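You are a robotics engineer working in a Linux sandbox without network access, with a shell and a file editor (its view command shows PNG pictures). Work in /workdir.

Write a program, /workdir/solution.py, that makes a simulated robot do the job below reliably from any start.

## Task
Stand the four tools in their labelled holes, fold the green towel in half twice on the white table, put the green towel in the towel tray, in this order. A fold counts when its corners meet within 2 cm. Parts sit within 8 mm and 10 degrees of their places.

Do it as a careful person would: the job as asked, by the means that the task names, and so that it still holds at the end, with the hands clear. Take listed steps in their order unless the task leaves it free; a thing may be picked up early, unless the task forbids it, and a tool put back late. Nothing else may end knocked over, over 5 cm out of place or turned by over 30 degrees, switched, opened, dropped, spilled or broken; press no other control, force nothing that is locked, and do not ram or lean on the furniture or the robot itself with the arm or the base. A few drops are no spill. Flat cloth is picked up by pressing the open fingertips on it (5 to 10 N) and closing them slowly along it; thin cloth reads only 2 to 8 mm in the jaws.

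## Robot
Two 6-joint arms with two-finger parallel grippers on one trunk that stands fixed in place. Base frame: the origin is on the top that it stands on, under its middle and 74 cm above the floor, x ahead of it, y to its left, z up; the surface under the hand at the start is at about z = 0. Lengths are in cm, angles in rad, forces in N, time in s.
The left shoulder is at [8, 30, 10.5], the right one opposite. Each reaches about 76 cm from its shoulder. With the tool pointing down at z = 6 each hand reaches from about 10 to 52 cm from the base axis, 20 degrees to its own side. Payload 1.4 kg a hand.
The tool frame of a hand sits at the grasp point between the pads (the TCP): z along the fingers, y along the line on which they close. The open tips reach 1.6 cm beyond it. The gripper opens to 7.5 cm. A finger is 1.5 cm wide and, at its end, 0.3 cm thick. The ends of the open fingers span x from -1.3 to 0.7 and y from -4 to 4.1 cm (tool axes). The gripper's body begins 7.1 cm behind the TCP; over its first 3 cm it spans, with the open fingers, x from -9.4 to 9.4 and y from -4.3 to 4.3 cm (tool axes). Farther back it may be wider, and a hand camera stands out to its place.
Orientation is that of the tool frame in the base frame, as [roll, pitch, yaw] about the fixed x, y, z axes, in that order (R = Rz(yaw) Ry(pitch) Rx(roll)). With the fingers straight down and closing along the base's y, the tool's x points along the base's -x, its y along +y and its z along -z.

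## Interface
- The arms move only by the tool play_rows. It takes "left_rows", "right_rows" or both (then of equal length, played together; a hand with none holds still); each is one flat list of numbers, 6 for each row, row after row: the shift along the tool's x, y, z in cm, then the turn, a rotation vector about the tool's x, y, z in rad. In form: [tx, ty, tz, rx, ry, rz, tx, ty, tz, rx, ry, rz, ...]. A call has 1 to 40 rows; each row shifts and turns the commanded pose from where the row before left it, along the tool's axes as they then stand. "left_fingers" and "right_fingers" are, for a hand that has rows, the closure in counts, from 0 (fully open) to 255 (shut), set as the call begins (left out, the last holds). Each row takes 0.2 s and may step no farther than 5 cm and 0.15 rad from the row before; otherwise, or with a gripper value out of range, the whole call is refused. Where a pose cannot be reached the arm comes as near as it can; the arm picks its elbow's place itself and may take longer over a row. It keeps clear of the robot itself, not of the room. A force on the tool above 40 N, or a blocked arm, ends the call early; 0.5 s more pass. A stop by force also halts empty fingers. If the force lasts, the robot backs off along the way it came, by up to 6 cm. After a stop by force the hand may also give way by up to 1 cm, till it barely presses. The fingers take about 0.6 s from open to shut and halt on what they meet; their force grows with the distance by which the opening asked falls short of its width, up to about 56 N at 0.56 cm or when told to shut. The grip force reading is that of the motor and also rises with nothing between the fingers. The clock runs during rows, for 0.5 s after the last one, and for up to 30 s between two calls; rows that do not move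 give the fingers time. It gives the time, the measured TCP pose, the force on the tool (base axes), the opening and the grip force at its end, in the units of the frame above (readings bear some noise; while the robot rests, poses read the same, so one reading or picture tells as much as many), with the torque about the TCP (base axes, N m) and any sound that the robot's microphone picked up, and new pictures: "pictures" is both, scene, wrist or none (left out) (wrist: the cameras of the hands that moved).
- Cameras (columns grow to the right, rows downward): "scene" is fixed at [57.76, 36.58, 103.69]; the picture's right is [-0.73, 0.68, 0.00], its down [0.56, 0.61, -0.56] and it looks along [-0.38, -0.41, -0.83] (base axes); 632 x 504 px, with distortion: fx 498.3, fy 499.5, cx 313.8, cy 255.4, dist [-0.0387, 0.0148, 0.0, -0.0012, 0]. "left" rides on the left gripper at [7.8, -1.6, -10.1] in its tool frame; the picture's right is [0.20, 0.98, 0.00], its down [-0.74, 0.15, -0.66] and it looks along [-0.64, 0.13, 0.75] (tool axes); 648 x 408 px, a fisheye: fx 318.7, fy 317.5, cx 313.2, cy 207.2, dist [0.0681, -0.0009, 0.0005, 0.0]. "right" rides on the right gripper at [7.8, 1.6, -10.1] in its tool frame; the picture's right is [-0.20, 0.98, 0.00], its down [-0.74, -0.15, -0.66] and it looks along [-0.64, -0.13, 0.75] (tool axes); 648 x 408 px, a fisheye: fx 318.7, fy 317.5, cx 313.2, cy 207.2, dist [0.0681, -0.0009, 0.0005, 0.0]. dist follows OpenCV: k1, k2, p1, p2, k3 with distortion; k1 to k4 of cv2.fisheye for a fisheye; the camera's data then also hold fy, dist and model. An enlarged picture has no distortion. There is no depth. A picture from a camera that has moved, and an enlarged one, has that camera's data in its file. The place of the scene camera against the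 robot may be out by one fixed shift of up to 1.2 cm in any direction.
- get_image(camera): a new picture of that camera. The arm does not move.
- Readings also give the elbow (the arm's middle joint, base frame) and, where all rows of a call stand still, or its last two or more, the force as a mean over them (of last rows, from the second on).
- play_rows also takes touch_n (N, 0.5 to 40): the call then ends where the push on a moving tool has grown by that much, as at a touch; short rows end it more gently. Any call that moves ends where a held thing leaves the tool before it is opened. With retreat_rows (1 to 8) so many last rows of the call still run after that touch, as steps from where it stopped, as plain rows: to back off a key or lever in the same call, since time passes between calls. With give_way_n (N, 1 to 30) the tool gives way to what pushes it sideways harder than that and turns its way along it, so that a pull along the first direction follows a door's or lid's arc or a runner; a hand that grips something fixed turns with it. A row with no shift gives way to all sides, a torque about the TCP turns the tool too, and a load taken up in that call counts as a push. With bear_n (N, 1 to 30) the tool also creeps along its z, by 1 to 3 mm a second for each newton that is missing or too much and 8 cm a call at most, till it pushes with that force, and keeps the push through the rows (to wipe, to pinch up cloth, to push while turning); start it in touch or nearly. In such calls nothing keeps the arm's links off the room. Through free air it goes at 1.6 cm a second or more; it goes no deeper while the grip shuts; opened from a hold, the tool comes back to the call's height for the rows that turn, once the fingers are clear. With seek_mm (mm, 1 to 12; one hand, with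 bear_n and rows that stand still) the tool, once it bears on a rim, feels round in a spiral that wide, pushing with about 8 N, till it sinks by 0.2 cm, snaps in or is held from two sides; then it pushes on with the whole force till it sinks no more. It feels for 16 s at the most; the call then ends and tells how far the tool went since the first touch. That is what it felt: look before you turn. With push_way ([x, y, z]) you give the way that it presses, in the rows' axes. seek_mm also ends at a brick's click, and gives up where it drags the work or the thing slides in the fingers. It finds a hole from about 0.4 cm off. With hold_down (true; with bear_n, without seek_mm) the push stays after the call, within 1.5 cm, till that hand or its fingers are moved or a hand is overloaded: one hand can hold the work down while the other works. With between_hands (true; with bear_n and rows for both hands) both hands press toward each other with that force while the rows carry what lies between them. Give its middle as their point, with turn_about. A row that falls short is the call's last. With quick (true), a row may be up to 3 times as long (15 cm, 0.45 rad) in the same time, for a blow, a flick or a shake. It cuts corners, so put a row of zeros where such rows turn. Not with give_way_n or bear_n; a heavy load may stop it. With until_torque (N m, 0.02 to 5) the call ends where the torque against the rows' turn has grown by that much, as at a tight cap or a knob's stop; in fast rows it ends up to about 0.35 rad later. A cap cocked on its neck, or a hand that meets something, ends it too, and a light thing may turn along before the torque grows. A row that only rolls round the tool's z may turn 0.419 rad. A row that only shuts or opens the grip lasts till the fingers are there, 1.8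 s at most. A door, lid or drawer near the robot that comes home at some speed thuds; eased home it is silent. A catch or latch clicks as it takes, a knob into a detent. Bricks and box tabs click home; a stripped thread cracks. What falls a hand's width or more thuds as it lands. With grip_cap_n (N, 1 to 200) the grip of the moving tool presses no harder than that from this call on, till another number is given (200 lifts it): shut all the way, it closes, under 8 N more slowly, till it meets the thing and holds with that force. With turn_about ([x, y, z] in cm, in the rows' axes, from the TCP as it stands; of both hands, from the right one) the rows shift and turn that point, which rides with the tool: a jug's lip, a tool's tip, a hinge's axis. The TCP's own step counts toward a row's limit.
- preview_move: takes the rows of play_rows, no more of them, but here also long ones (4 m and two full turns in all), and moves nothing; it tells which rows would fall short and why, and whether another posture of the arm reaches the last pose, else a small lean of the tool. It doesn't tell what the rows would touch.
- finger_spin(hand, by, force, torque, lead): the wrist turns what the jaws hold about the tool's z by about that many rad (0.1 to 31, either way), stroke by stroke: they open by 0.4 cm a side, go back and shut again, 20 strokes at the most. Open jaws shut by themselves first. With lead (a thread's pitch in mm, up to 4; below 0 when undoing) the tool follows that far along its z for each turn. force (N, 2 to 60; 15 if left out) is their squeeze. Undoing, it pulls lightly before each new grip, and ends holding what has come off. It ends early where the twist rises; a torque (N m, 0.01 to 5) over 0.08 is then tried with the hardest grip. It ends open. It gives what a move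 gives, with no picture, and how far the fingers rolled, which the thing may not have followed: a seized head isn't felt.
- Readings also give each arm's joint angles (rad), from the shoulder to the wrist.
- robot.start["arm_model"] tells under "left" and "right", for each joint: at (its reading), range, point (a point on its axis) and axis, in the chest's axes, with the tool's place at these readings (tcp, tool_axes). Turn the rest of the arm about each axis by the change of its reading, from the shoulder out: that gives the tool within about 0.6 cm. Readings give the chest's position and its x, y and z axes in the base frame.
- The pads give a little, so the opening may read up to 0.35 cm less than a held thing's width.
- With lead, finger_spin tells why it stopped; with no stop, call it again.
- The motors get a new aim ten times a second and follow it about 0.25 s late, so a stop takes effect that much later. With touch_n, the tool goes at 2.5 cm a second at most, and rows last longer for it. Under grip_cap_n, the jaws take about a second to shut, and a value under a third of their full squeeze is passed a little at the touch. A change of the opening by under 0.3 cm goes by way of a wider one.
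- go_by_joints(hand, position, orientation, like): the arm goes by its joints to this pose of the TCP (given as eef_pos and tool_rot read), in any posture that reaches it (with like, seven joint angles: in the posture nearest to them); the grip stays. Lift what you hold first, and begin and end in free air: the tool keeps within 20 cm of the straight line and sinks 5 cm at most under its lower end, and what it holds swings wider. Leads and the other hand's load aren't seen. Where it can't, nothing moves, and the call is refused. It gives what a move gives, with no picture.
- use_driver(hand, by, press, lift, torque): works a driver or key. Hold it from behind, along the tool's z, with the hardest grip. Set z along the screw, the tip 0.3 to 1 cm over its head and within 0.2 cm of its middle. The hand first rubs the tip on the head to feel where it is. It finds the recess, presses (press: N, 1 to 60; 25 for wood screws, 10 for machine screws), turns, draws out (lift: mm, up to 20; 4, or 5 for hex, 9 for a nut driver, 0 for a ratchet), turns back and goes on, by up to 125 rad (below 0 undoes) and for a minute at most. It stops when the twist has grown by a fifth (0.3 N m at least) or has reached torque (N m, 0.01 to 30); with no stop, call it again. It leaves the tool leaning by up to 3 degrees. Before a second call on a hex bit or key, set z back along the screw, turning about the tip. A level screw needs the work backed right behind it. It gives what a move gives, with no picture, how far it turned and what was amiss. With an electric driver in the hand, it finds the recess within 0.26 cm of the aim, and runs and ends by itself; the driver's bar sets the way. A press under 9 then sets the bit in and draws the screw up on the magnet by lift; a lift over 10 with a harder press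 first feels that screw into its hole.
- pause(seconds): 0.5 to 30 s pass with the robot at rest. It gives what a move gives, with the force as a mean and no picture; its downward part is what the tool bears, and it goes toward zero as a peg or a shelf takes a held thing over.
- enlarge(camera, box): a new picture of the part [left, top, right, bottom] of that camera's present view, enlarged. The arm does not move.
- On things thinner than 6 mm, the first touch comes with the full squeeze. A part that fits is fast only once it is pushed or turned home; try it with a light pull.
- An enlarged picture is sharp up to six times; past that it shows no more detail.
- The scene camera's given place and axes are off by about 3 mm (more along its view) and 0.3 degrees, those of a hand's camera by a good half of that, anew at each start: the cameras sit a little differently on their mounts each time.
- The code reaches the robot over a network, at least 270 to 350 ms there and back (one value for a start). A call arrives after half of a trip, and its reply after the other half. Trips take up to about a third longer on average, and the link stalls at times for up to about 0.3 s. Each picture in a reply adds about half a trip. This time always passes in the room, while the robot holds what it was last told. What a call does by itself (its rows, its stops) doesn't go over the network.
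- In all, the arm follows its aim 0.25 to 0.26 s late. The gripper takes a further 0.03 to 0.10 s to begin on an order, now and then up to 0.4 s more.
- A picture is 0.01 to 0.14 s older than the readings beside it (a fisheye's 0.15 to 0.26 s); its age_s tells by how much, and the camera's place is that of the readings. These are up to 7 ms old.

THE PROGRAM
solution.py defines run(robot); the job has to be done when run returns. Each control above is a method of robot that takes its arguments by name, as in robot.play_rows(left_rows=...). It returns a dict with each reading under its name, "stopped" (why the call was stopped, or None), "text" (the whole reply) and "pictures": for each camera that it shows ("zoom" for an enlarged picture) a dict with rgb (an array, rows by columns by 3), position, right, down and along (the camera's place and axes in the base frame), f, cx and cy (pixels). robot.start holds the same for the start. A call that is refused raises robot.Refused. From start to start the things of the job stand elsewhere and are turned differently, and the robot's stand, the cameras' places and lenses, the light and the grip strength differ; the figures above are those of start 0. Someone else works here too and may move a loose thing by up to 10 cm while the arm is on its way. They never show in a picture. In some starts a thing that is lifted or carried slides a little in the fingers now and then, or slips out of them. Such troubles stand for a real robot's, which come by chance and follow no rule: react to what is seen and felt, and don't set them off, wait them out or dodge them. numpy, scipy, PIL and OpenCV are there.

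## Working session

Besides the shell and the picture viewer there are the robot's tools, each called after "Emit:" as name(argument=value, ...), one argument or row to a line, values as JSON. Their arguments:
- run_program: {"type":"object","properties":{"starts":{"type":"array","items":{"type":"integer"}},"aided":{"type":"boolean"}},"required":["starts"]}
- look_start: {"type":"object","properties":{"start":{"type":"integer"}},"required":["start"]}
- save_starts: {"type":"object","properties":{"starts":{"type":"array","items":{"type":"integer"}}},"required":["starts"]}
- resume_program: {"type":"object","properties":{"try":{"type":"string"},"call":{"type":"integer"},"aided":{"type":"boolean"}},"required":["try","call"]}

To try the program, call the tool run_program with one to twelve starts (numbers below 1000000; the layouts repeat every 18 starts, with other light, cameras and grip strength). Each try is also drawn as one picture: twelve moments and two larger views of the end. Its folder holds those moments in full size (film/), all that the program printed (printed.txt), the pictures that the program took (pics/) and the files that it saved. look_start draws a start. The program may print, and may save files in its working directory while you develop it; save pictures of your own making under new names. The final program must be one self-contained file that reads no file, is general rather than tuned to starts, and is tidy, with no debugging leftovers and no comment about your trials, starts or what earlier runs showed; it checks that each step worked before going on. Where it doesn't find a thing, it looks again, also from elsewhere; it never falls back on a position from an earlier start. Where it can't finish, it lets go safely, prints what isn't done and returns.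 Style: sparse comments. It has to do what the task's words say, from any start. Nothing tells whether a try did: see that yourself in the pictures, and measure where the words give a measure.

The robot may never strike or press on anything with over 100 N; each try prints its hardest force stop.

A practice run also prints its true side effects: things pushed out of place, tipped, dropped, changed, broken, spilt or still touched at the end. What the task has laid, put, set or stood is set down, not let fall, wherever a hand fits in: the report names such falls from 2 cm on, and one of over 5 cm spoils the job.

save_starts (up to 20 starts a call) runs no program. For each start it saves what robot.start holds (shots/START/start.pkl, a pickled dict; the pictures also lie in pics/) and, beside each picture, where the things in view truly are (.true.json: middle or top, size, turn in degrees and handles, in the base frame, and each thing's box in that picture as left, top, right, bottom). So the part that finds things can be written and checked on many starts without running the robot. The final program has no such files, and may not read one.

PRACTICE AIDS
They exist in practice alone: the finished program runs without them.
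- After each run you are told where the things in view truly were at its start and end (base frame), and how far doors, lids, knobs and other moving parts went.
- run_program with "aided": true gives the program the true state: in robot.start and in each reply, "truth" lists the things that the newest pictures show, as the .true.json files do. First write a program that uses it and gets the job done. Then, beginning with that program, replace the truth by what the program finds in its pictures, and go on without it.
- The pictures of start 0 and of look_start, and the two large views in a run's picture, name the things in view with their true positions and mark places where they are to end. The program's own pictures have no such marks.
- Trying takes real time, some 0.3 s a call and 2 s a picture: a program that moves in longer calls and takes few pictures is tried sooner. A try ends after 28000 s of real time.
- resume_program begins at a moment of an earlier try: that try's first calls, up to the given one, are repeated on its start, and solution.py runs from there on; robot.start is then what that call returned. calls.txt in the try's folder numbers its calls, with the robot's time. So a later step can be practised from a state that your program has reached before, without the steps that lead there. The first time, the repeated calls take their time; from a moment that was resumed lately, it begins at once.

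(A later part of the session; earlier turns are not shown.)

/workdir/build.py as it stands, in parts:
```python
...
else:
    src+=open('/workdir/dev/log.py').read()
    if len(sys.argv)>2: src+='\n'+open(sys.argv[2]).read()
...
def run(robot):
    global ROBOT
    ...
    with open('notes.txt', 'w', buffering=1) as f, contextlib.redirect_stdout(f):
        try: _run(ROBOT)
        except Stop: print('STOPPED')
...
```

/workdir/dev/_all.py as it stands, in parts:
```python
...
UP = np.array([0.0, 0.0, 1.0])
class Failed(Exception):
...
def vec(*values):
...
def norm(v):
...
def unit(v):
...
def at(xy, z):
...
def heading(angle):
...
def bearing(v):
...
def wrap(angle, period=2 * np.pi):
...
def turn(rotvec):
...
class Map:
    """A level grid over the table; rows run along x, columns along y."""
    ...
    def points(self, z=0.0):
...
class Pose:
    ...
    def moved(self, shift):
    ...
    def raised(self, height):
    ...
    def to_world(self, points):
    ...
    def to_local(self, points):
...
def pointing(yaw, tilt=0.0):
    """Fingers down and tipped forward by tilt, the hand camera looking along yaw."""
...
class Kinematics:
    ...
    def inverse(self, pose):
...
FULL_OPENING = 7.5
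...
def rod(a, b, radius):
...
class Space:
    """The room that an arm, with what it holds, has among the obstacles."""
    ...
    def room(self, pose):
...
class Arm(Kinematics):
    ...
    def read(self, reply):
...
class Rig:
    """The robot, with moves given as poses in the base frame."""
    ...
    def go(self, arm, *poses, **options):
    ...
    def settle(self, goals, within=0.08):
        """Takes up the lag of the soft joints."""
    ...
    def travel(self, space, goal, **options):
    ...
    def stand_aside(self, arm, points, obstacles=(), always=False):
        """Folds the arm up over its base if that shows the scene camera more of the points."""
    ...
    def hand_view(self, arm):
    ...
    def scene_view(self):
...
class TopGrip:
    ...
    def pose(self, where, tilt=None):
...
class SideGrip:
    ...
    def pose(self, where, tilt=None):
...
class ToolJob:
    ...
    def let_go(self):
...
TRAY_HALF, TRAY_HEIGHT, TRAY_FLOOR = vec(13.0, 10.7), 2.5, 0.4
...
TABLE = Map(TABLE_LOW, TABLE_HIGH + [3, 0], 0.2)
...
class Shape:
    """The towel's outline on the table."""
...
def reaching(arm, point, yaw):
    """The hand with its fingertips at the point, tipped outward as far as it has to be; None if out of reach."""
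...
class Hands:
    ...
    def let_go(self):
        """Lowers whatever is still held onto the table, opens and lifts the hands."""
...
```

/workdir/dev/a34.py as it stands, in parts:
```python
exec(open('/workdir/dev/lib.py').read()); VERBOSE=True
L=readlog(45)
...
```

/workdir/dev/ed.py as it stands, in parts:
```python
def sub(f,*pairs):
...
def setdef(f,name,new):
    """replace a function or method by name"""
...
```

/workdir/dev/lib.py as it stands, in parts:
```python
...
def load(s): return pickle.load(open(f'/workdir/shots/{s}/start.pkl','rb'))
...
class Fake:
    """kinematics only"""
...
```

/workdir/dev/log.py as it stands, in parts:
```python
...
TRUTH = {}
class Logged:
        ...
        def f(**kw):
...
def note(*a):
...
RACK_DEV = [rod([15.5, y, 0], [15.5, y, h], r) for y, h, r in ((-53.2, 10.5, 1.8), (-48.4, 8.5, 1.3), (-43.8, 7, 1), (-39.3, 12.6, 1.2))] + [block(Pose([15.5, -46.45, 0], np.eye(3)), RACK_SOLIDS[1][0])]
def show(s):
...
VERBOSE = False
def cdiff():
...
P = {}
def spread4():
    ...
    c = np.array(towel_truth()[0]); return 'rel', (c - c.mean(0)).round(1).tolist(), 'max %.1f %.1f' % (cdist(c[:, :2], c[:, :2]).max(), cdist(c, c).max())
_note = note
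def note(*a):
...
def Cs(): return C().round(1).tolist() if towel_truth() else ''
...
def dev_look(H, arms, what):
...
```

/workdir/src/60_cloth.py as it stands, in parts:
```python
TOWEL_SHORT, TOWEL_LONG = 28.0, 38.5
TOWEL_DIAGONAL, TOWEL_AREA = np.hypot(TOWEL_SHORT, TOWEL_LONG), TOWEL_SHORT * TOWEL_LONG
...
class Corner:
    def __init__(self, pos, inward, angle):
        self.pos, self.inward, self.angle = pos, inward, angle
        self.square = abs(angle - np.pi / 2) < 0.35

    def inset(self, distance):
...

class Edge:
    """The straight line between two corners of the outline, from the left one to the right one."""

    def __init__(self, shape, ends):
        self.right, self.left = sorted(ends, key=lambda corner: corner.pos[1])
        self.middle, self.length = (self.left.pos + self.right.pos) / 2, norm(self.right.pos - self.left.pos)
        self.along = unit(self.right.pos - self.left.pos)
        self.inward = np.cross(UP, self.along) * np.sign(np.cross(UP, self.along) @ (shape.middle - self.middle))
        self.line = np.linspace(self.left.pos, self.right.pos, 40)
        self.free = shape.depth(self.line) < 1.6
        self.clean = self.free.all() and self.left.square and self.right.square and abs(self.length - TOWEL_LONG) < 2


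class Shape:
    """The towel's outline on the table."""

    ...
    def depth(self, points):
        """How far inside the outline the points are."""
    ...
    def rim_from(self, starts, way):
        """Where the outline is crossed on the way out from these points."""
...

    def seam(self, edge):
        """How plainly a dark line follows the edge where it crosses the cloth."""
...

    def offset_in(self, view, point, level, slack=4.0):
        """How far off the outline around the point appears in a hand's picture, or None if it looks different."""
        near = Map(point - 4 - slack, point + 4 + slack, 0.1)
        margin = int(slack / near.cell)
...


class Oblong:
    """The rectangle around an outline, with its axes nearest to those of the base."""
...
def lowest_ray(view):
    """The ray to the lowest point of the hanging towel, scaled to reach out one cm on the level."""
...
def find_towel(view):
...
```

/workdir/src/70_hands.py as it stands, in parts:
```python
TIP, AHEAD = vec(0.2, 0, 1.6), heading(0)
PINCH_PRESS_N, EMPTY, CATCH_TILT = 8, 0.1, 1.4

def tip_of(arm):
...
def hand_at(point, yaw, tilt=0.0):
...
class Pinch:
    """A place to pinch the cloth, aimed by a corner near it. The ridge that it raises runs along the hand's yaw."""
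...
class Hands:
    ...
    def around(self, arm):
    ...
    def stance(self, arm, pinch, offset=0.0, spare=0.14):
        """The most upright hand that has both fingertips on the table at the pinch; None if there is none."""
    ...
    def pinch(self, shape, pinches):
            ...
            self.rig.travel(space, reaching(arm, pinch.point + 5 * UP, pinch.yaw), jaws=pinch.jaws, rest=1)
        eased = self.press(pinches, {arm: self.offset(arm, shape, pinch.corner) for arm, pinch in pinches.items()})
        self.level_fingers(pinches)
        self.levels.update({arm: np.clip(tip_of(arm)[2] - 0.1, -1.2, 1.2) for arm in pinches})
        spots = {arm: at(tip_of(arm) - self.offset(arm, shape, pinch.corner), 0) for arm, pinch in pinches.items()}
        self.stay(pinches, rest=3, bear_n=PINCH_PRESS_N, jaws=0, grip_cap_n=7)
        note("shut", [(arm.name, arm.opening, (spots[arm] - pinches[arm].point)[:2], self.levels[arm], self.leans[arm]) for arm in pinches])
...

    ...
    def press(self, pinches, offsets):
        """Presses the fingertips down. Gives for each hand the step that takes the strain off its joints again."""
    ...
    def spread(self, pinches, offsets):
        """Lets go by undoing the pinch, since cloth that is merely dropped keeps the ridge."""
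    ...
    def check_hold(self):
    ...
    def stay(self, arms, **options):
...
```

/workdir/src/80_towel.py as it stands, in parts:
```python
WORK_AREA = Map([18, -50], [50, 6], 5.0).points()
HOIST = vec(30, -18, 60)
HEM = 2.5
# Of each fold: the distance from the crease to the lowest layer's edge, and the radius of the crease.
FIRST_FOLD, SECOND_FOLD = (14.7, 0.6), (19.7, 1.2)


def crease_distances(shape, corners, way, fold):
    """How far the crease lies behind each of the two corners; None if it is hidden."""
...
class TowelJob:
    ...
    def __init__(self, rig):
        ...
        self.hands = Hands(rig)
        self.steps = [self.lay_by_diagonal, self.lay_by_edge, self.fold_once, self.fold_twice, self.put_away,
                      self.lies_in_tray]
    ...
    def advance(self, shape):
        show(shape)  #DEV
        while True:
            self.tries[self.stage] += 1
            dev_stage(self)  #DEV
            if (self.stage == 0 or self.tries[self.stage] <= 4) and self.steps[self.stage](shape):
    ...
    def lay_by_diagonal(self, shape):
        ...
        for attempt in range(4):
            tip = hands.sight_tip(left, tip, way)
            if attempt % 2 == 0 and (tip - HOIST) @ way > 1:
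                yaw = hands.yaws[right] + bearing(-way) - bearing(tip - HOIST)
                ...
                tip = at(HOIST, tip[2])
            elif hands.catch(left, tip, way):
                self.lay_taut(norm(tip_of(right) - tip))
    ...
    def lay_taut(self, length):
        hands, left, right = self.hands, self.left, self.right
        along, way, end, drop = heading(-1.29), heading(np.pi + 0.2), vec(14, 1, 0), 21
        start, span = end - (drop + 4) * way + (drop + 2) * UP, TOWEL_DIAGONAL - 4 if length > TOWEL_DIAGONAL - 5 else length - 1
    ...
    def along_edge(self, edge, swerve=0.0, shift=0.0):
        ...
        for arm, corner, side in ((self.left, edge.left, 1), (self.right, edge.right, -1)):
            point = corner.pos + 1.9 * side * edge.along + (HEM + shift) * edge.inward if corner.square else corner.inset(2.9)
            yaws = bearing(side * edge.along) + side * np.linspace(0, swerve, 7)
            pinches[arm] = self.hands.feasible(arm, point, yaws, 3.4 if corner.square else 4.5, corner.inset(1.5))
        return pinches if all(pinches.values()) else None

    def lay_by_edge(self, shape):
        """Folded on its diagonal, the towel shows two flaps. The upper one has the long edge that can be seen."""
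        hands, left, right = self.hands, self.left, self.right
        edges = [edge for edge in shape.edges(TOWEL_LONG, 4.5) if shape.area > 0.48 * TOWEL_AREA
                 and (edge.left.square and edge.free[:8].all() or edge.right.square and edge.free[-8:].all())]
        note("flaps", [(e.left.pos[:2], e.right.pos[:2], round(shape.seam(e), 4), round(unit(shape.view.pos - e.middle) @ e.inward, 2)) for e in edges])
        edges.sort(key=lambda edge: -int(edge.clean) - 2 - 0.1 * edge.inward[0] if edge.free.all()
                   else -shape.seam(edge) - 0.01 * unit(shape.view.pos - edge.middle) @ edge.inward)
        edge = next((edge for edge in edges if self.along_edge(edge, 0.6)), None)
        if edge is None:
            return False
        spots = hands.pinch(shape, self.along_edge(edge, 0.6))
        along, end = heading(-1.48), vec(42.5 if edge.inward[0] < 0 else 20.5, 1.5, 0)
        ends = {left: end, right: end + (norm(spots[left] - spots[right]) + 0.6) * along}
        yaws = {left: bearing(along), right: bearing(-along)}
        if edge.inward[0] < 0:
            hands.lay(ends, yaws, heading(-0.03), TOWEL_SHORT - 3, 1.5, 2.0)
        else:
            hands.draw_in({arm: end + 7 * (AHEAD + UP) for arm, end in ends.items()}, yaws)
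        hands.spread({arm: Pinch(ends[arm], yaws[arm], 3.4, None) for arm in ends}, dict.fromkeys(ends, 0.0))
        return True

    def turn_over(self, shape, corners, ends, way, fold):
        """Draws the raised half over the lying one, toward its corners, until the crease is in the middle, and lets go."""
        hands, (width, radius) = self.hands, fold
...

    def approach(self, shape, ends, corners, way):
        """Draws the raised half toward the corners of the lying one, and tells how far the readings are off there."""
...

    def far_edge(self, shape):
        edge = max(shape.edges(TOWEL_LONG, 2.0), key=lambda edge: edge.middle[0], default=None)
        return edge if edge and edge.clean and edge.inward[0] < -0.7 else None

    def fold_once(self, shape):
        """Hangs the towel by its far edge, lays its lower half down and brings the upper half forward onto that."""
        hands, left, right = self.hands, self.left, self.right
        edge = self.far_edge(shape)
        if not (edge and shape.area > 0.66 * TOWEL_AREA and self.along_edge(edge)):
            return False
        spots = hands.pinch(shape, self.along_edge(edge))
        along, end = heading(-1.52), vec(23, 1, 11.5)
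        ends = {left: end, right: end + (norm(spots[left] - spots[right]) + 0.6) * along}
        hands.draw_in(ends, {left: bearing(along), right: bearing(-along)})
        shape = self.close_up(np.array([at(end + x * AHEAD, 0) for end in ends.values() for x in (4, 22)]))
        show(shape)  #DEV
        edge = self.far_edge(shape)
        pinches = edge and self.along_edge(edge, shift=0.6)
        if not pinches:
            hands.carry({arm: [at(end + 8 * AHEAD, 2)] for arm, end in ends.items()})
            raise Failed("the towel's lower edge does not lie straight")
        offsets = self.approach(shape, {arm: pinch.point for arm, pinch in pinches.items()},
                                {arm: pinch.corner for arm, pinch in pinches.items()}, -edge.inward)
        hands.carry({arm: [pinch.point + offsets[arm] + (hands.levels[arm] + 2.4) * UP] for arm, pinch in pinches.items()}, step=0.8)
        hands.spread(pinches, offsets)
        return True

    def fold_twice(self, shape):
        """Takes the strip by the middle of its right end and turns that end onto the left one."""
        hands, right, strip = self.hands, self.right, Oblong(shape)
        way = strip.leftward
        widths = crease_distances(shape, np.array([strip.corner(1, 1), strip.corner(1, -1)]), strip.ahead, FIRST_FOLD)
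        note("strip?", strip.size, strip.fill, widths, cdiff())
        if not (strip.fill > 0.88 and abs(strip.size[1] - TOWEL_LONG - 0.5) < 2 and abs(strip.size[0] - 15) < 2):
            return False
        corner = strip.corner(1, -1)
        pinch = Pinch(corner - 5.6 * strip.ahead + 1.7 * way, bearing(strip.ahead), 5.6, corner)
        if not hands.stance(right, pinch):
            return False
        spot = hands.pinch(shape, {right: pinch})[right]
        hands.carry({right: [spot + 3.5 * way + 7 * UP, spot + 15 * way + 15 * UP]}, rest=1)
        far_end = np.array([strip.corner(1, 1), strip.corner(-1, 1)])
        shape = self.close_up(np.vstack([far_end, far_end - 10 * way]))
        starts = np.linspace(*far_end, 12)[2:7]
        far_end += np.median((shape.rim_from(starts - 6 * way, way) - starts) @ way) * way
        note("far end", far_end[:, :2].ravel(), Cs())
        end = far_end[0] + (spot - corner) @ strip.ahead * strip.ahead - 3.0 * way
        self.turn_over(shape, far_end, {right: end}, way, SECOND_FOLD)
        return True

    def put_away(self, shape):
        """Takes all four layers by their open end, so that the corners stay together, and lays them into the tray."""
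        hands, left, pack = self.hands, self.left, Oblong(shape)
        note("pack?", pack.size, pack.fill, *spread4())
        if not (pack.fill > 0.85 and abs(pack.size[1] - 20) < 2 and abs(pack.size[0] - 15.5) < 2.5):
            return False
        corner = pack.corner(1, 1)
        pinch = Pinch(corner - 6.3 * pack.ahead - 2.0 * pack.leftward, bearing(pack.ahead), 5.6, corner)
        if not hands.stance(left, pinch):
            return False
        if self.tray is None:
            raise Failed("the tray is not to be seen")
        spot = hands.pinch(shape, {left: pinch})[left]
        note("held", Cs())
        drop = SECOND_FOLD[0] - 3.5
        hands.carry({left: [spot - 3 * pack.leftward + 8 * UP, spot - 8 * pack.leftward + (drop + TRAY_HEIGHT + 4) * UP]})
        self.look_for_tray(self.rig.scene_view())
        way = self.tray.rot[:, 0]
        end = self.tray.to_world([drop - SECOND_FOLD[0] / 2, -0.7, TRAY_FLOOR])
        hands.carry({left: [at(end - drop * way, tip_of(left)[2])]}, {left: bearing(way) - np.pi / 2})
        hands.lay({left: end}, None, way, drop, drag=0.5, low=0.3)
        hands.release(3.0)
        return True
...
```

View /workdir/v/m.png

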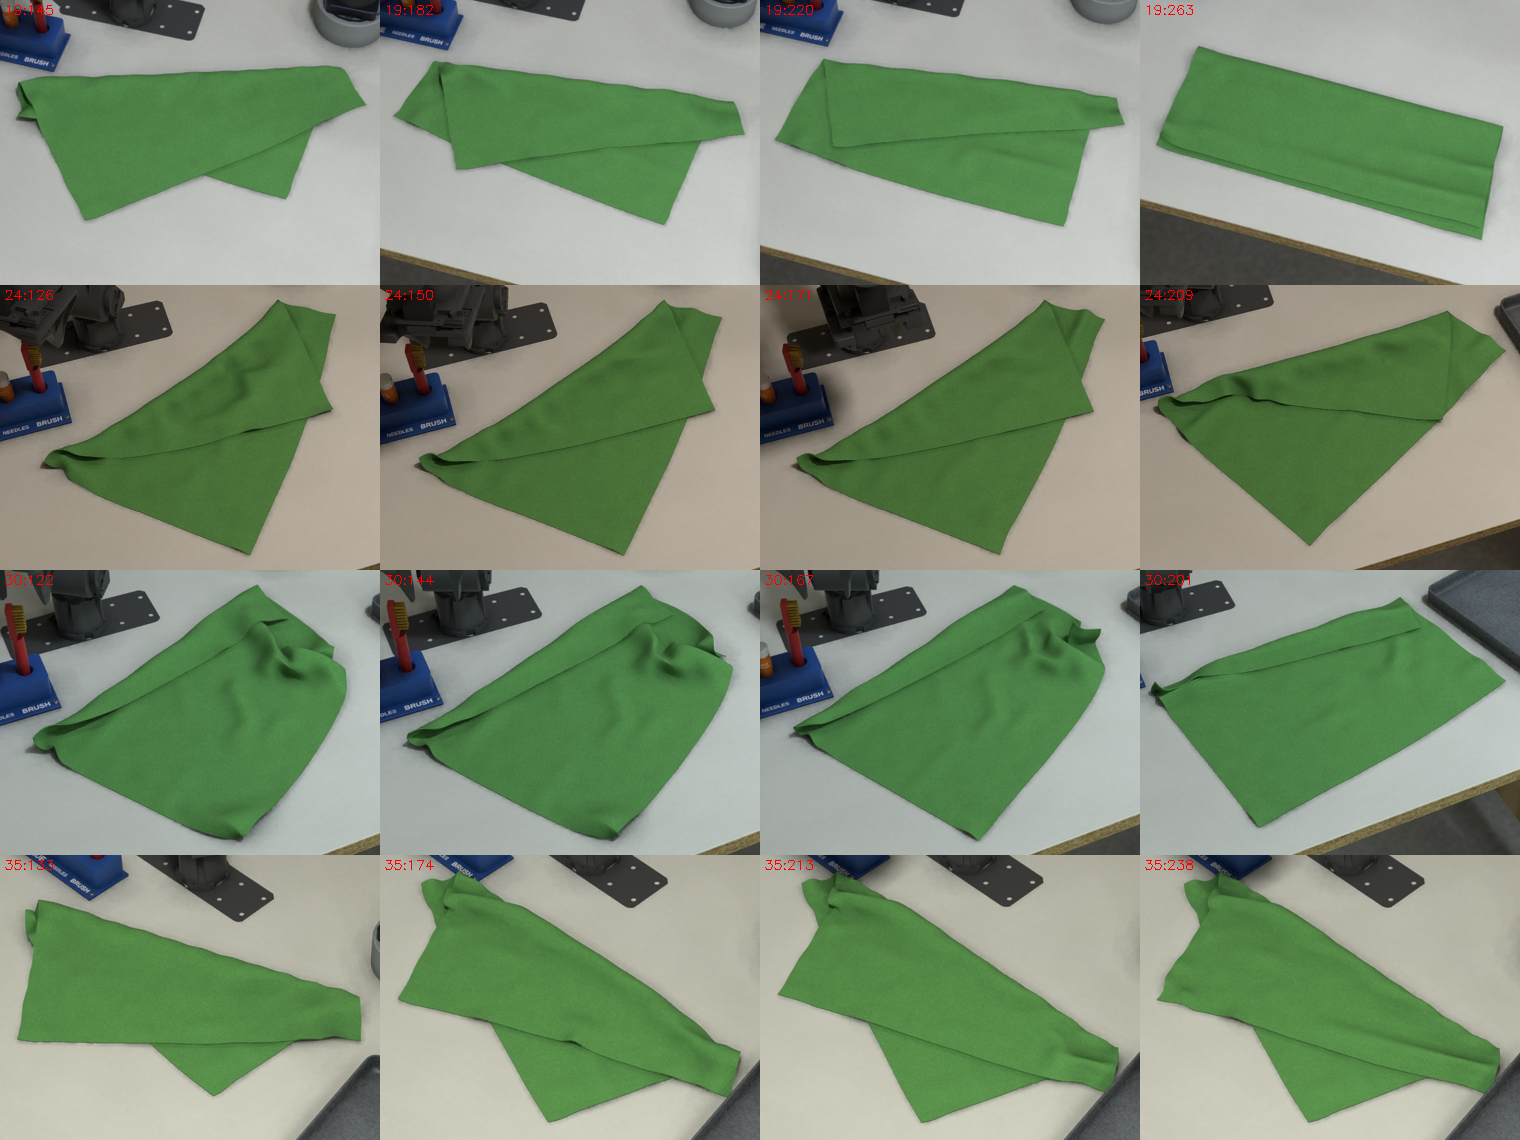

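```bash
cd /workdir && for a in "24 126 150" "30 122 144" "35 174 193" "23 167 185"; do set -- $a; awk -v a=$2 -v b=$3 '{n=substr($1,2)+0} n>a&&n<b' runs/049_start$1/notes.txt | grep "match\|shut" | cut -c1-150 | tr '\n' ' '; echo; done; grep -B3 -A1 "no clear way" runs/049_start20/notes.txt runs/049_start35/notes.txt | head -12 | cut -c1-220
```

```text
[129 268s] match [0.7 0.8] 0.947 [130 268s] match [1.3 0.3] 0.885 [140 283s] match [1.  0.9] 0.939 [141 283s] match [1.5 0.1] 0.905 [142 290s] shut [('left', 1.2, ([-0.22, -0.25]), (0.380), (0.035)), ('right', 0.01, ([ 0.32, -0.03]), (0.765), (-0.026))] 
[125 262s] match [1.  0.9] 0.898 [126 262s] match [1.1 0.6] 0.84 [134 275s] match [1.4 1.3] 0.903 [135 275s] match [1.  0.1] 0.89 [136 283s] shut [('left', 0.01, ([-0.43, -0.43]), (0.581), (-0.017)), ('right', 0.08, ([0.15, 0.38]), (0.431), (0.008))] 
[177 377s] match [ 0.6 -0.5] 0.948 [178 377s] match [0.3 0.2] 0.957 [183 385s] match [ 0.8 -0.3] 0.947 [184 385s] match [0.1 0.1] 0.961 [185 393s] shut [('left', 0.45, ([-0.16, -0.2 ]), (0.399), 0.0), ('right', 0.01, ([0.18, 0.11]), (0.212), (-0.035))] 
[170 353s] match [1.3 0.5] 0.909 [171 353s] match [-0.1  0.5] 0.878 [178 364s] match [1.4 0.7] 0.917 [179 364s] match [-4.  4.] 0.894 
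runs/049_start20/notes.txt-[116 239s] gripped [0.19] [[21.3, -13.8, 0.1], [29.5, -20.3, 0.7], [28.5, 3.7, 0.1], [23.9, 1.1, 0.1]]
runs/049_start20/notes.txt-[121 254s] sighted [ 22.54 -22.02  17.8 ] 29.318 [[30.5, -18.9, 34.5], [27.9, -19.8, 61.3], [26.1, -17.3, 27.3], [22.7, -23.2, 16.1]]
runs/049_start20/notes.txt-[121 254s] route 7 0 4 -0.932
runs/049_start20/notes.txt:Trying again: no clear way for the left hand
runs/049_start20/notes.txt-[128 274s] 222 [([15.1, -13.9], 120), ([20.7, -22.7], 136), ([27.5, -23.1], 135), ([34.9, -17.5], 74), ([32.8, -12.0], 125), ([21.0, -7.0], 117)] ([[33.3, -15.4, 0.1], [32.3, -15.7, 2.6], [23.8
--
runs/049_start35/notes.txt-[229 477s] match [0.  0.1] 0.971
runs/049_start35/notes.txt-[230 482s] shut [('left', 0.78, ([ 0.26, -0.21]), (0.428), (0.0)), ('right', 0.61, ([0.51, 0.25]), (0.226), (-0.07))]
runs/049_start35/notes.txt-[232 485s] gripped [0.27, 0.21] [[20.8, 6.8, 0.1], [37.2, -3.8, 0.1], [23.8, -40.5, 0.7], [35.8, -28.9, 0.1]]
runs/049_start35/notes.txt:Trying again: no clear way for the right hand
runs/049_start35/notes.txt-[238 497s] 652 [([19.0, -39.0], 113), ([23.4, -40.6], 88), ([37.3, -28.1], 104), ([37.3, -3.9], 97), ([21.9, 6.7], 94), ([16.9, 4.0], 122)] ([[22.0, 7.1, 0.2], [37.4, -3.9, 0.1], [23.8, -40.5, 
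--
```

```bash
cd /workdir && python3 dev/lm.py 4 380 full 49_24 130 141 49_30 126 135 49_35 178 184 49_23 171 179 crop 49_23 167 287 49_28 176 49_32 194 233 49_35 286 49_29 172 207
```

```text
(no output)
```

View /workdir/v/m.png

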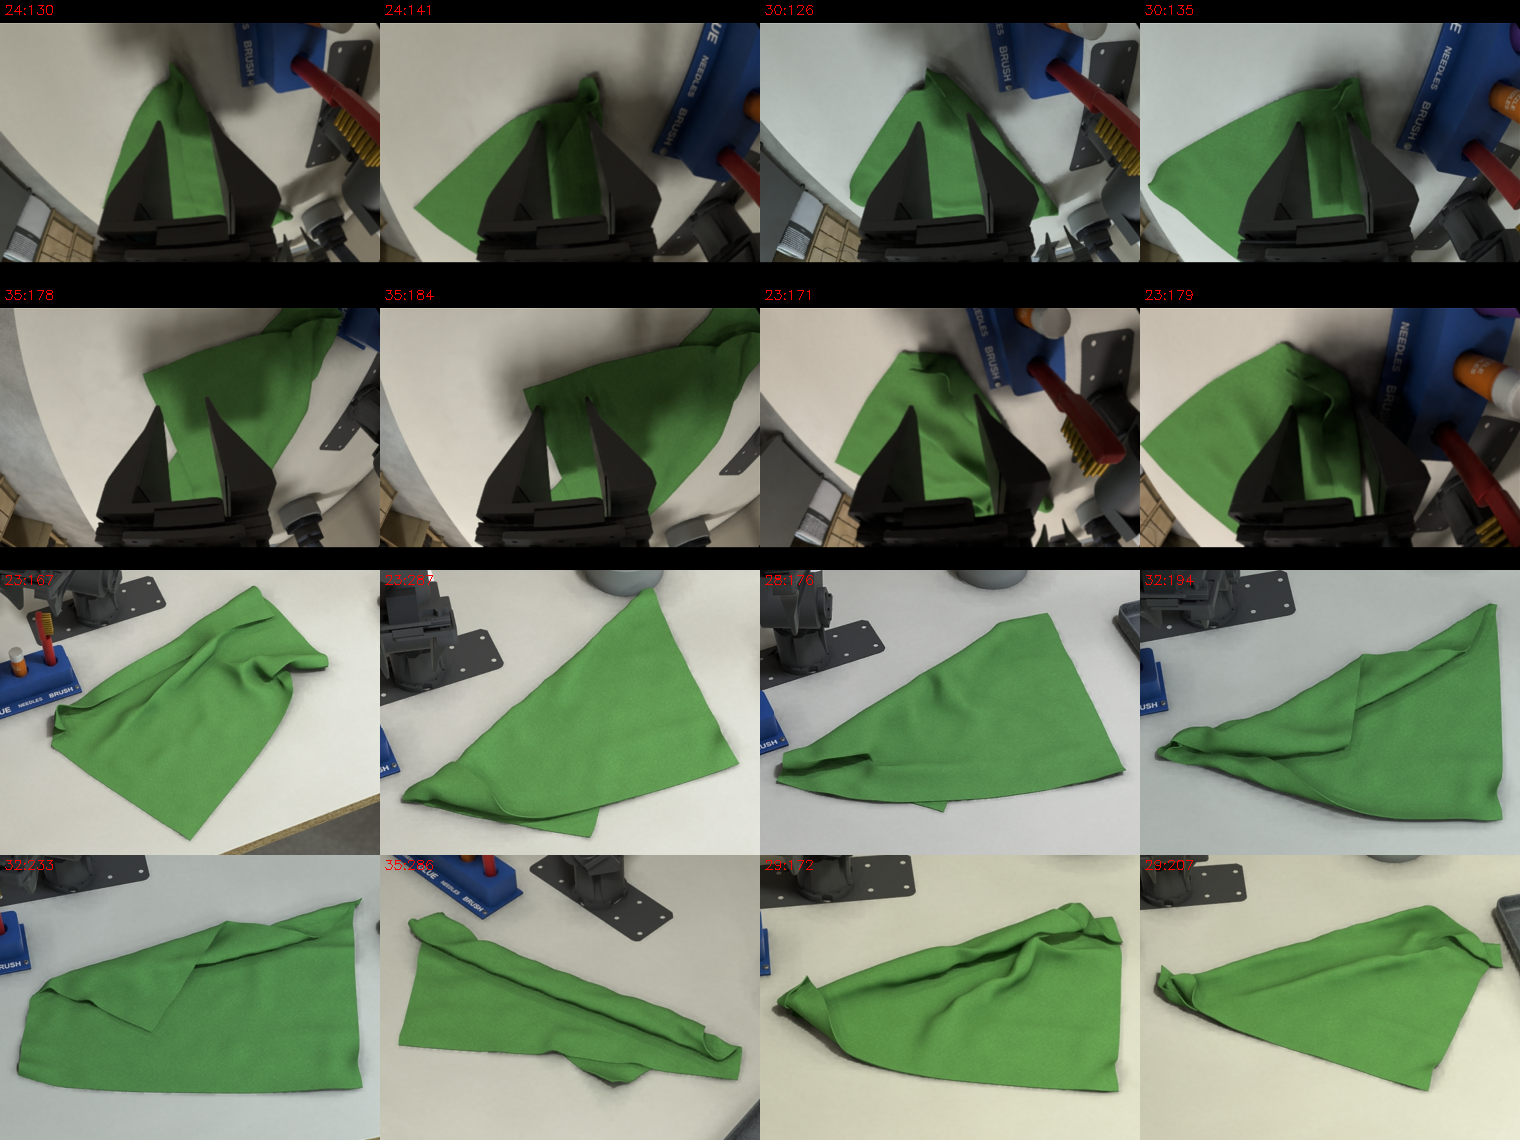

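```bash
cd /workdir && cp -r src /workdir/dev/src_049 && cat > /tmp/e.py <<'E'
exec(open('/workdir/dev/ed.py').read())
setdef('60_cloth.py','Edge','''
class Edge:
    """The straight line between two corners of the outline, from the left one to the right one."""

    def __init__(self, shape, ends):
        self.right, self.left = sorted(ends, key=lambda corner: corner.pos[1])
        self.middle, self.length = (self.left.pos + self.right.pos) / 2, norm(self.right.pos - self.left.pos)
        self.along = unit(self.right.pos - self.left.pos)
        self.inward = np.cross(UP, self.along) * np.sign(np.cross(UP, self.along) @ (self.left.inward + self.right.inward))
        self.line = np.linspace(self.left.pos, self.right.pos, 40)
        self.free = shape.depth(self.line) < 1.6
        self.square = [corner for corner, side in ((self.left, 1), (self.right, -1)) if abs(corner.angle - 1.6) < 0.35
                       and corner.inward @ unit(side * self.along + self.inward) > np.cos(0.25)]
        self.clean = len(self.square) == 2 and abs(self.length - TOWEL_LONG) < 1.6
''')
sub('60_cloth.py','''        self.square = abs(angle - np.pi / 2) < 0.35
''','',
'''    def seam(self, edge):''','''    def side(self, starts, way):
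        """A point of the straight side that is met on the way out from these points, and its outward direction."""
        dx, dy, x, y = cv2.fitLine(self.rim_from(starts, way)[:, :2].astype(np.float32), cv2.DIST_L1, 0, 0.01, 0.01).ravel()
        return vec(x, y, 0), vec(dy, -dx, 0) * np.sign(vec(dy, -dx, 0) @ way)

    def end(self, inside, way):
        """The frame of a strip's end: at the corner that is met along way on the left, with x out of the long side."""
        across = np.cross(UP, way)
        point, way = self.side(inside + np.linspace(-3, 3, 15)[:, None] * across, way)
        beside, across = self.side(point - np.linspace(1.5, 8, 15)[:, None] * way, np.cross(UP, way))
        point, way = self.side(beside - np.linspace(1.5, 12, 15)[:, None] * across, way)
        corner = np.linalg.lstsq([way, across], [point @ way, beside @ across], rcond=None)[0]
        return Pose(corner, turn(UP * bearing(across + np.cross(UP, way))))

    def seam(self, edge):''',
'near = Map(point - 4 - slack, point + 4 + slack, 0.1)','near = Map(point - 5 - slack, point + 5 + slack, 0.1)')
setdef('70_hands.py','sight_tip','''
    def sight_tip(self, arm, tip):
        """Finds the lowest point of the towel that hangs near tip, by looking from two places at its height."""
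        for _ in range(3):
            way, places, rays = heading(bearing(tip - arm.base)), [], []
            for side in (7, -2):
                space = Space(arm, self.around(arm) + [rod(at(tip, 10), at(tip, 50), 6.0)])
                point = tip - 14 * way + side * np.cross(UP, way) + 2 * UP
                self.rig.travel(space, hand_at(point, bearing(way), 1.2), jaws=FULL_OPENING, rest=2)
                view = self.rig.hand_view(arm)
                places.append(view.pos)
                rays.append(lowest_ray(view))
            reach = np.linalg.lstsq(np.c_[-rays[0], rays[1]][:2], (places[0] - places[1])[:2], rcond=None)[0][1]
            before, tip = tip, places[1] + np.clip(reach, 14, 40) * rays[1]
            note("sighted", tip, reach, Cs())
            if abs(tip[2] - before[2]) < 5:
                return tip
        raise Failed("the towel's lowest corner is not to be made out")
''')
setdef('70_hands.py','catch','''
    def catch(self, arm, tip):
        """Grips the lowest point of the hanging towel, from below so that no cloth gets into the jaws' slides."""
        way = heading(bearing(tip - arm.base))
        self.rig.go(arm, hand_at(tip - 6 * way + 2 * UP, bearing(way), 1.2), step=2.0, rest=2)
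        view = self.rig.hand_view(arm)
        tip = tip + np.clip(view.pos + lowest_ray(view) * norm((tip - view.pos)[:2]) - tip, -2, 2)
        note("near", tip, Cs())
        aims = (hand_at(tip + 1.8 * way + 1.2 * UP, bearing(way), tilt) for tilt in np.linspace(1.85, 1.3, 12))
        aim = next((aim for aim in aims if min(Space(arm, self.obstacles).room(aim.moved(-back * way)) for back in (0, 8)) > 1), None)
        if aim is None:
            return False
        self.rig.go(arm, aim.moved(-7.5 * way), aim, step=1.0)
        self.rig.settle({arm: aim}, 0.2)
        dev_look(self, [arm], "around")  #DEV
        self.stay([arm], jaws=0, grip_cap_n=8, rest=8)
        dev_look(self, [arm], "caught %.2f" % arm.opening)  #DEV
        if arm.opening < 0.7:
            self.stay([arm], jaws=0, grip_cap_n=200)
        if EMPTY <= arm.opening < 0.7:
            self.holding.add(arm)
        else:
            self.stay([arm], jaws=FULL_OPENING, grip_cap_n=200)
        self.yaws[arm] = bearing(way)
        self.rig.go(arm, aim.moved(-8 * way + 3 * UP * (arm in self.holding)), step=2.0)
        return arm in self.holding

    def scoop(self, arm, shape, point, way):
        """Slides the lower finger of the hand, laid on its side, under a crease and grips all the layers there."""
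        jaws, self.yaws[arm] = 3.4, wrap(bearing(way) + np.pi / 2, np.pi)
        rot = turn(P.get("scoop", 1.0) * np.cross(way, UP)) @ pointing(self.yaws[arm])
        aim = Pose(point - rot @ vec(0, -np.sign(rot[2, 1]) * (jaws / 2 + 0.3), TIP[2]), rot).raised(self.levels[arm])
        self.rig.travel(Space(arm, self.around(arm), max(jaws, arm.opening)), aim.moved(2 * UP - 3 * way), jaws=jaws, rest=1)
        aim = aim.moved(self.offset(arm, shape, point))
        self.rig.go(arm, aim.moved(1.2 * UP - 2.5 * way), step=1.0)
        downward = dict(bear_n=P.get("scoop_n", 3), push_way=np.round(-UP @ rot, 4).tolist())
        self.stay([arm], rest=7, **downward)
        dev_look(self, [arm], "down %s" % arm.force)  #DEV
        self.rig.go(arm, arm.pose.moved((2.5 + P.get("under", 3.5)) * way), step=0.5, **downward)
        dev_look(self, [arm], "under %s" % arm.force)  #DEV
        self.stay([arm], jaws=0, grip_cap_n=7, rest=6)
        self.stay([arm], jaws=0, grip_cap_n=200)
        self.holding.add(arm)
        dev_look(self, [arm], "gripped [%.2f]" % arm.opening)  #DEV
        self.rig.go(arm, arm.pose.moved(4 * UP + way), step=1.0)
        self.check_hold()
''')
sub('70_hands.py','PINCH_PRESS_N, EMPTY, CATCH_TILT = 8, 0.1, 1.4','PINCH_PRESS_N, EMPTY = 8, 0.07',
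'''        eased = self.press(pinches, {arm: self.offset(arm, shape, pinch.corner) for arm, pinch in pinches.items()})
''','''        offsets = {arm: self.offset(arm, shape, pinch.corner) for arm, pinch in pinches.items()}
        eased = self.press(pinches, offsets)
''',
'''        spots = {arm: at(tip_of(arm) - self.offset(arm, shape, pinch.corner), 0) for arm, pinch in pinches.items()}
''','''        spots = {arm: at(tip_of(arm) - self.offset(arm, shape, pinch.corner, offsets[arm]), 0) for arm, pinch in pinches.items()}
''')
setdef('70_hands.py','offset','''
    def offset(self, arm, shape, corner, expected=None):
        """How far the arm's readings are off near a corner of the towel, judged by the hand's own camera."""
        offset = shape.offset_in(self.rig.hand_view(arm), corner, self.levels[arm] + 0.1)
        if offset is None and expected is None:
            raise Failed("the towel is no longer as it was")
        return expected if offset is None else offset
''')
setdef('70_hands.py','lay','''
    def lay(self, ends, yaws, way, drop, drag=4.0):
        """Lets the cloth hang, drop cm long, and draws it down onto the table along way, with the hands bound for ends."""
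        low = min(end[2] for end in ends.values())
        profile = [(drop + drag, drop + 2), (drop - 5, drop - 4)] + ([(3, 3.5), (0, 2.2), (0, low)] if low < 3 else [(low, low)])
        tracks = {arm: [at(end + (profile[-1][0] - back) * way, self.levels[arm] + height) for back, height in profile]
                  for arm, end in ends.items()}
        self.hang({arm: track[0] for arm, track in tracks.items()}, yaws)
        self.carry({arm: track[1:3] for arm, track in tracks.items()}, rest=1)
        if low < 3:
            self.carry({arm: track[3:] for arm, track in tracks.items()}, step=0.6)
''')
for n in ('crease_distances','turn_over'): setdef('80_towel.py',n,'')
sub('80_towel.py','HOIST = vec(30, -18, 60)','HOIST = vec(31, -19, 62)',
'''# Of each fold: the distance from the crease to the lowest layer's edge, and the radius of the crease.
FIRST_FOLD, SECOND_FOLD = (14.7, 0.6), (19.7, 1.2)
''','',
'tip = hands.sight_tip(left, tip, way)','tip = hands.sight_tip(left, tip)','(tip - HOIST) @ way > 1:','(tip - HOIST) @ way > 4 - 4 * attempt:',
'hands.catch(left, tip, way)','hands.catch(left, tip)',
'heading(-1.29), heading(np.pi + 0.2), vec(14, 1, 0), 21','heading(-1.27), heading(np.pi + 0.2), vec(16, 1, 0.3), 21',
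'''            point = corner.pos + 1.9 * side * edge.along + (HEM + shift) * edge.inward if corner.square else corner.inset(2.9)
''','''            square = corner in edge.square
            point = corner.pos + 1.9 * side * edge.along + (HEM + shift) * edge.inward if square else corner.inset(2.9 + 2 * shift)
''','3.4 if corner.square else 4.5','3.4 if square else 4.5 + 2 * shift')
setdef('80_towel.py','lay_by_edge','''
    def lay_by_edge(self, shape):
        """Folded on its diagonal, the towel shows two flaps. The upper one has the long edge that can be seen."""
        hands, left, right, shift = self.hands, self.left, self.right, 0.3 * (self.tries[1] - 1)
        edges = [edge for edge in shape.edges(TOWEL_LONG, 4.5)
                 if shape.area > (0.48 if edge.inward[0] < 0 else 0.88) * TOWEL_AREA
                 and (edge.left in edge.square and edge.free[:6].all() or edge.right in edge.square and edge.free[-6:].all())]
        note("flaps", [(e.left.pos[:2], e.right.pos[:2], round(shape.seam(e), 4), round(unit(shape.view.pos - e.middle) @ e.inward, 2)) for e in edges])
        edges.sort(key=lambda edge: -int(edge.clean) - 2 - 0.1 * edge.inward[0] if edge.free.all()
                   else -shape.seam(edge) - 0.01 * unit(shape.view.pos - edge.middle) @ edge.inward)
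        edge = next((edge for edge in edges if self.along_edge(edge, 0.6, shift)), None)
        if edge is None:
            return False
        spots = hands.pinch(shape, self.along_edge(edge, 0.6, shift))
        along, end = heading(-1.48), vec(42.5 if edge.inward[0] < 0 else 20.5, 1.5, 2)
        ends = {left: end, right: end + (norm(spots[left] - spots[right]) + 0.6) * along}
        yaws = {left: bearing(along), right: bearing(-along)}
        if edge.inward[0] < 0:
            hands.lay(ends, yaws, heading(-0.03), TOWEL_SHORT - 2, 0.5)
        else:
            hands.draw_in({arm: end + 7 * AHEAD + 5 * UP for arm, end in ends.items()}, yaws)
        hands.spread({arm: Pinch(at(ends[arm], 0), yaws[arm], 3.4, None) for arm in ends}, dict.fromkeys(ends, 0.0))
        return True
''')
setdef('80_towel.py','approach','''
    def lay_over(self, shape, pinches, way):
        """Draws the raised half along way over the lying one, keeping an eye on its corners, and lets go."""
        hands, offsets = self.hands, dict.fromkeys(pinches, 0.0)
        for back, height in ((8, 7), (4, 3.5), (0, 2.4)):
            hands.carry({arm: [pinch.point + offsets[arm] - back * way + (hands.levels[arm] + height) * UP]
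                         for arm, pinch in pinches.items()}, step=2.0 if back else 0.8, rest=1)
            if back:
                offsets = {arm: hands.offset(arm, shape, pinch.corner, offsets[arm]) for arm, pinch in pinches.items()}
            note("over", back, Cs())
        hands.spread(pinches, offsets)
''')
setdef('80_towel.py','far_edge','''
    def far_edge(self, shape):
        edges = [edge for edge in shape.edges(TOWEL_LONG, 2.0) if edge.clean and edge.inward[0] < -0.6]
        return max(edges, key=lambda edge: edge.middle[0], default=None)
''')
setdef('80_towel.py','fold_once','''
    def fold_once(self, shape):
        """Hangs the towel by its far edge, lays its lower half down and brings the upper half forward onto that."""
        hands, left, right = self.hands, self.left, self.right
        held = self.far_edge(shape)
        pinches = held and shape.area > 0.48 * TOWEL_AREA and self.along_edge(held, shift=0.2 * (self.tries[2] - 1))
        if not pinches:
            return False
        spots = hands.pinch(shape, pinches)
        along, end = heading(-1.52), vec(23, 1, 11.5)
        ends = {left: end, right: end + (norm(spots[left] - spots[right]) + 0.6) * along}
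        hands.draw_in(ends, {left: bearing(along), right: bearing(-along)})
        shape = self.close_up(np.array([at(end + x * AHEAD, 0) for end in ends.values() for x in (4, 22)]))
        show(shape)  #DEV
        edge = self.far_edge(shape)
        if not (edge and edge.free.all() and self.along_edge(edge)):
            hands.carry({arm: [at(end + 8 * AHEAD, 2)] for arm, end in ends.items()})
            raise Failed("the towel's lower edge does not lie straight")
        swing = turn(UP * (bearing(edge.along) - bearing(held.along)))
        pinches = self.along_edge(edge)
        for arm, before, corner in ((left, held.left, edge.left), (right, held.right, edge.right)):
            pinches[arm].point = corner.pos + swing @ (spots[arm] - before.pos) - 0.2 * edge.inward
        self.lay_over(shape, pinches, -edge.inward)
        return True
''')
setdef('80_towel.py','fold_twice','''
    def fold_twice(self, shape):
        """Does the same with the strip, which one hand holds by the middle of its right end."""
        hands, right, strip = self.hands, self.right, Oblong(shape)
        note("strip?", strip.size, strip.fill, cdiff())
        if not (strip.fill > 0.88 and abs(strip.size[1] - TOWEL_LONG - 1) < 2 and abs(strip.size[0] - 15) < 2):
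            return False
        end, aim, jaws = shape.end(strip.pose.pos, -strip.leftward), vec(-2.5, 1, 0), P.get("jaws2", 7.4)
        pinch = Pinch(end.to_world([-P.get("side2", 6.8), jaws / 2 + 0.9, 0]), bearing(end.rot[:, 0]), jaws, end.to_world(aim))
        if not hands.stance(right, pinch):
            return False
        spot = end.to_local(hands.pinch(shape, {right: pinch})[right])
        way, place = heading(np.pi / 2), vec(33, -12, 14)
        hands.lay({right: place}, {right: 0.0}, way, TOWEL_LONG - jaws + 0.5, 2.5)
        shape = find_towel(self.rig.hand_view(right))
        end = shape.end(at(place - 10 * way, 0), -way)
        note("lying end", end.pos, bearing(end.rot[:, 0]), spot, Cs())
        if VERBOSE: self.close_up(np.array([place, at(place - 20 * way, 0)]))  #DEV
        self.lay_over(shape, {right: Pinch(end.to_world(spot), bearing(end.rot[:, 0]), jaws, end.to_world(aim))}, -end.rot[:, 1])
        return True
''')
setdef('80_towel.py','put_away','''
    def put_away(self, shape):
        """Takes the folded towel by its last crease and lays it into the tray, open end first."""
        hands, left, pack = self.hands, self.left, Oblong(shape)
        note("pack?", pack.size, pack.fill, *spread4())
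        if not (pack.fill > 0.8 and abs(pack.size[1] - 20) < 3 and abs(pack.size[0] - 15.5) < 3):
            return False
        if self.tray is None:
            raise Failed("the tray is not to be seen")
        point, outward = shape.side(pack.pose.pos + np.linspace(-5, 4, 15)[:, None] * pack.ahead, pack.leftward)
        hands.scoop(left, shape, point, -outward)
        drop = TOWEL_LONG / 2 - 2.5
        hands.carry({left: [point - 5 * outward + 9 * UP, point - 10 * outward + (drop + TRAY_HEIGHT + 4) * UP]})
        self.look_for_tray(self.rig.scene_view())
        way = self.tray.rot[:, 0] * P.get("tray_way", 1)
        end = self.tray.pos + (drop - TOWEL_LONG / 4) * way + 0.7 * UP
        hands.carry({left: [at(end - drop * way, tip_of(left)[2])]}, {left: bearing(self.tray.rot[:, 0]) - np.pi / 2})
        hands.lay({left: end}, None, way, drop + TRAY_FLOOR, drag=0.5)
        dev_look(self, [left], "laid")  #DEV
        hands.release(3.0)
        return True
''')
sub('80_towel.py','''        show(shape)  #DEV
        while True:
''','''        show(shape)  #DEV
        self.stage = max(self.stage, 2)
        while True:
''')
E
python3 /tmp/e.py && cat >> dev/log.py <<'E'
TRAYS = [(28.4,19.9),(28.8,22.7),(31,21.3),(28.2,20.7),(30,16.4),(32.7,21.3),(32.5,20.6),(27.2,21.5),(33,21.9),(33.7,18.7),(31.5,18.1),(27.2,22),(29.1,18.9),(27.1,22.9),(32.7,19.7),(26.6,19.6),(33.5,18.3),(27.1,19.1)]
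VARIANTS = {}
def pick_variant():
    if 'tray' in TRUTH:
        P.update(VARIANTS.get(int(np.argmin(cdist([TRUTH['tray']['top'][:2]], TRAYS))), {})); print('VARIANT', P)
E
sed -i "s/        try: _run(ROBOT)/        try: pick_variant(); _run(ROBOT)/" build.py && sed -n '/^class TowelJob/,/def survey/p' src/80_towel.py
```

```text
class TowelJob:
    """Each step looks whether the towel lies as the step before should have left it, and declines if it does not."""

    def __init__(self, rig):
        self.rig, self.left, self.right = rig, rig.left, rig.right
        self.hands = Hands(rig)
        self.steps = [self.lay_by_diagonal, self.lay_by_edge, self.fold_once, self.fold_twice, self.put_away,
                      self.lies_in_tray]
        self.stage, self.tries = 2, [0] * len(self.steps)
        self.tray, self.known_corner = None, None

    def run(self, fixtures):
        self.hands.fixtures = fixtures
        self.look_for_tray(self.rig.scene)
        for _ in range(28):
            try:
                self.advance(self.survey())
            except Failed as problem:
                print("Trying again:", problem)
                self.hands.let_go()
            if self.stage == len(self.steps):
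                return

    def undone(self):
        return ["the towel is not folded twice"] * (self.stage < 4) + ["the folded towel is not in the tray"] * (self.stage < 6)

    def advance(self, shape):
        show(shape)  #DEV
        self.stage = max(self.stage, 2)
        while True:
            self.tries[self.stage] += 1
            dev_stage(self)  #DEV
            if (self.stage == 0 or self.tries[self.stage] <= 4) and self.steps[self.stage](shape):
                break
            self.stage -= 1
        self.stage += 1

    def survey(self):
```

```bash
cd /workdir && cat > /tmp/e.py <<'E'
exec(open('/workdir/dev/ed.py').read())
sub('80_towel.py','''                break
            self.stage -= 1
''','''                break
            self.tries[self.stage] -= 1
            self.stage -= 1
''','TOWEL_LONG - jaws + 0.5, 2.5)','TOWEL_LONG - jaws + 0.5, 4.5)')
E
python3 /tmp/e.py && cat > dev/e26.py <<'E'
MAX_HUNTS = 2; MAX_REAL = 900; VERBOSE = True
VARIANTS = {1: dict(jaws2=6.0), 6: dict(jaws2=6.0), 12: dict(jaws2=6.0), 17: dict(jaws2=6.0)}
E
python3 build.py dev dev/e26.py && cat > dev/dry.py <<'E'
exec(open('/workdir/dev/lib.py').read())
exec(open('/workdir/dev/log.py').read().replace("_note = note","_note = lambda *a: None"))
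def rect(c,size,ang=0):
    l=Pose(c,turn(UP*ang)).to_local(TABLE.points()); return Shape(rig.scene,(abs(l[:,:2])<np.array(size)/2).all(1).reshape(TABLE.xy.shape[:2]))
EMPTY=-1
for s in map(int,sys.argv[1:]):
    d=load(s); F=Fake(d); rig=Rig(F); J=TowelJob(rig); H=J.hands; H.fixtures=RACK_DEV; J.look_for_tray(rig.scene)
    H.check_hold=lambda:0; H.offset=lambda *a: np.zeros(3)
    L,R=rig.arms
    def aside():
        for a in rig.arms: rig.stand_aside(a,WORK_AREA,H.around(a),always=True)
    class V: pass
    def hv(a):
        v=V(); v.pos=a.pose.to_world([7.8,-1.6,-10.1]); return v
    rig.hand_view=hv
    lowest_ray=lambda v:(T-v.pos)/norm((T-v.pos)[:2])
    def attempt(name,f):
        aside(); F.worst=9; F.rows=0
        try: r=f()
        except Failed as e: r=e; H.let_go()
        print(s,name,r,round(F.worst,2),F.rows,end=' | ')
    for off in ([(-8,-3,-45),(7,3,-46),(-3,7,-47),(0,-3,-28)] if s==int(sys.argv[1]) else []):
        T=HOIST+off; attempt('diag',lambda:J.lay_by_diagonal(rect([27,-10,0],[12,20])))
    J.tries=[1]*6
    J.close_up=lambda sp: rect([30,-16,0],[28,39],0.03)
    attempt('edge',lambda:J.lay_by_edge(rect([30,-17,0],[22,39],-0.2)))
    attempt('once',lambda:J.fold_once(rect([30,-17,0],[22,39],0.3)))
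    ft=find_towel; find_towel=lambda v: rect([33,-18,0],[14.6,24],0.05)
    attempt('twice',lambda:J.fold_twice(rect([37,-16,0],[14.6,39.5],0.03))); find_towel=ft
    attempt('put',lambda:J.put_away(rect([33,-20,0],[15,20],0.05))); print()
E
python3 dev/dry.py 0 9 14 15
```

```text
0 diag True 0.06 290 | 







0 diag True 0.04 290 | 







0 diag True 0.01 290 | 








0 diag True 0.06 307 | 


0 edge no clear way for the right hand -0.15 127 | 









0 once True -0.04 265 | 










0 twice True 0.06 116 | 
0 put the tray is not to be seen 9 0 | 



9 edge no clear way for the right hand -0.15 137 | 









9 once True -0.04 272 | 










9 twice True 0.06 116 | 
9 put the tray is not to be seen 9 0 | 



14 edge no clear way for the right hand -0.15 135 | 









14 once True -0.04 261 | 










14 twice True 0.06 114 | 





14 put True 0.06 122 | 



15 edge no clear way for the right hand -0.15 127 | 









15 once True -0.04 261 | 










15 twice True 0.06 114 | 
15 put the tray is not to be seen 9 0 | 
```

```bash
cd /workdir && sed -i 's/^EMPTY=-1/EMPTY=-1\ndef note(*a): pass/; s/J.look_for_tray(rig.scene)$/t=truth(s)["tray"]; J.tray=Pose(at(t["top"],0),turn(UP*wrap(np.radians(t["yaw"]-90),np.pi))); J.look_for_tray(rig.scene)/' dev/dry.py && cat > /tmp/t.py <<'E'
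exec(open('/workdir/dev/lib.py').read())
d=load(0); L,R=Arm('left',d),Arm('right',d)
for x in (19,21,23,25):
    print(x,[(z,round(Space(R,[],0.2).room(reaching(R,vec(x,-33,z),1.66)),1),round(Space(R,RACK_DEV,0.2).room(reaching(R,vec(x,-33,z),1.66)),1)) for z in (2,7,12,20,28)])
for x in (16,23,35,45,55):
    print(x,[(z,L.inverse(reaching(L,vec(x,1,z),-1.5)),R.inverse(reaching(R,vec(x+2,-35,z),1.62))) for z in (25,)])
E
python3 /tmp/t.py
```

```text
Traceback (most recent call last):
  File "/tmp/t.py", line 4, in <module>
    print(x,[(z,round(Space(R,[],0.2).room(reaching(R,vec(x,-33,z),1.66)),1),round(Space(R,RACK_DEV,0.2).room(reaching(R,vec(x,-33,z),1.66)),1)) for z in (2,7,12,20,28)])
                                                                                           ^^^^^^^^
NameError: name 'RACK_DEV' is not defined. Did you mean: 'RACK_TOP'?
```

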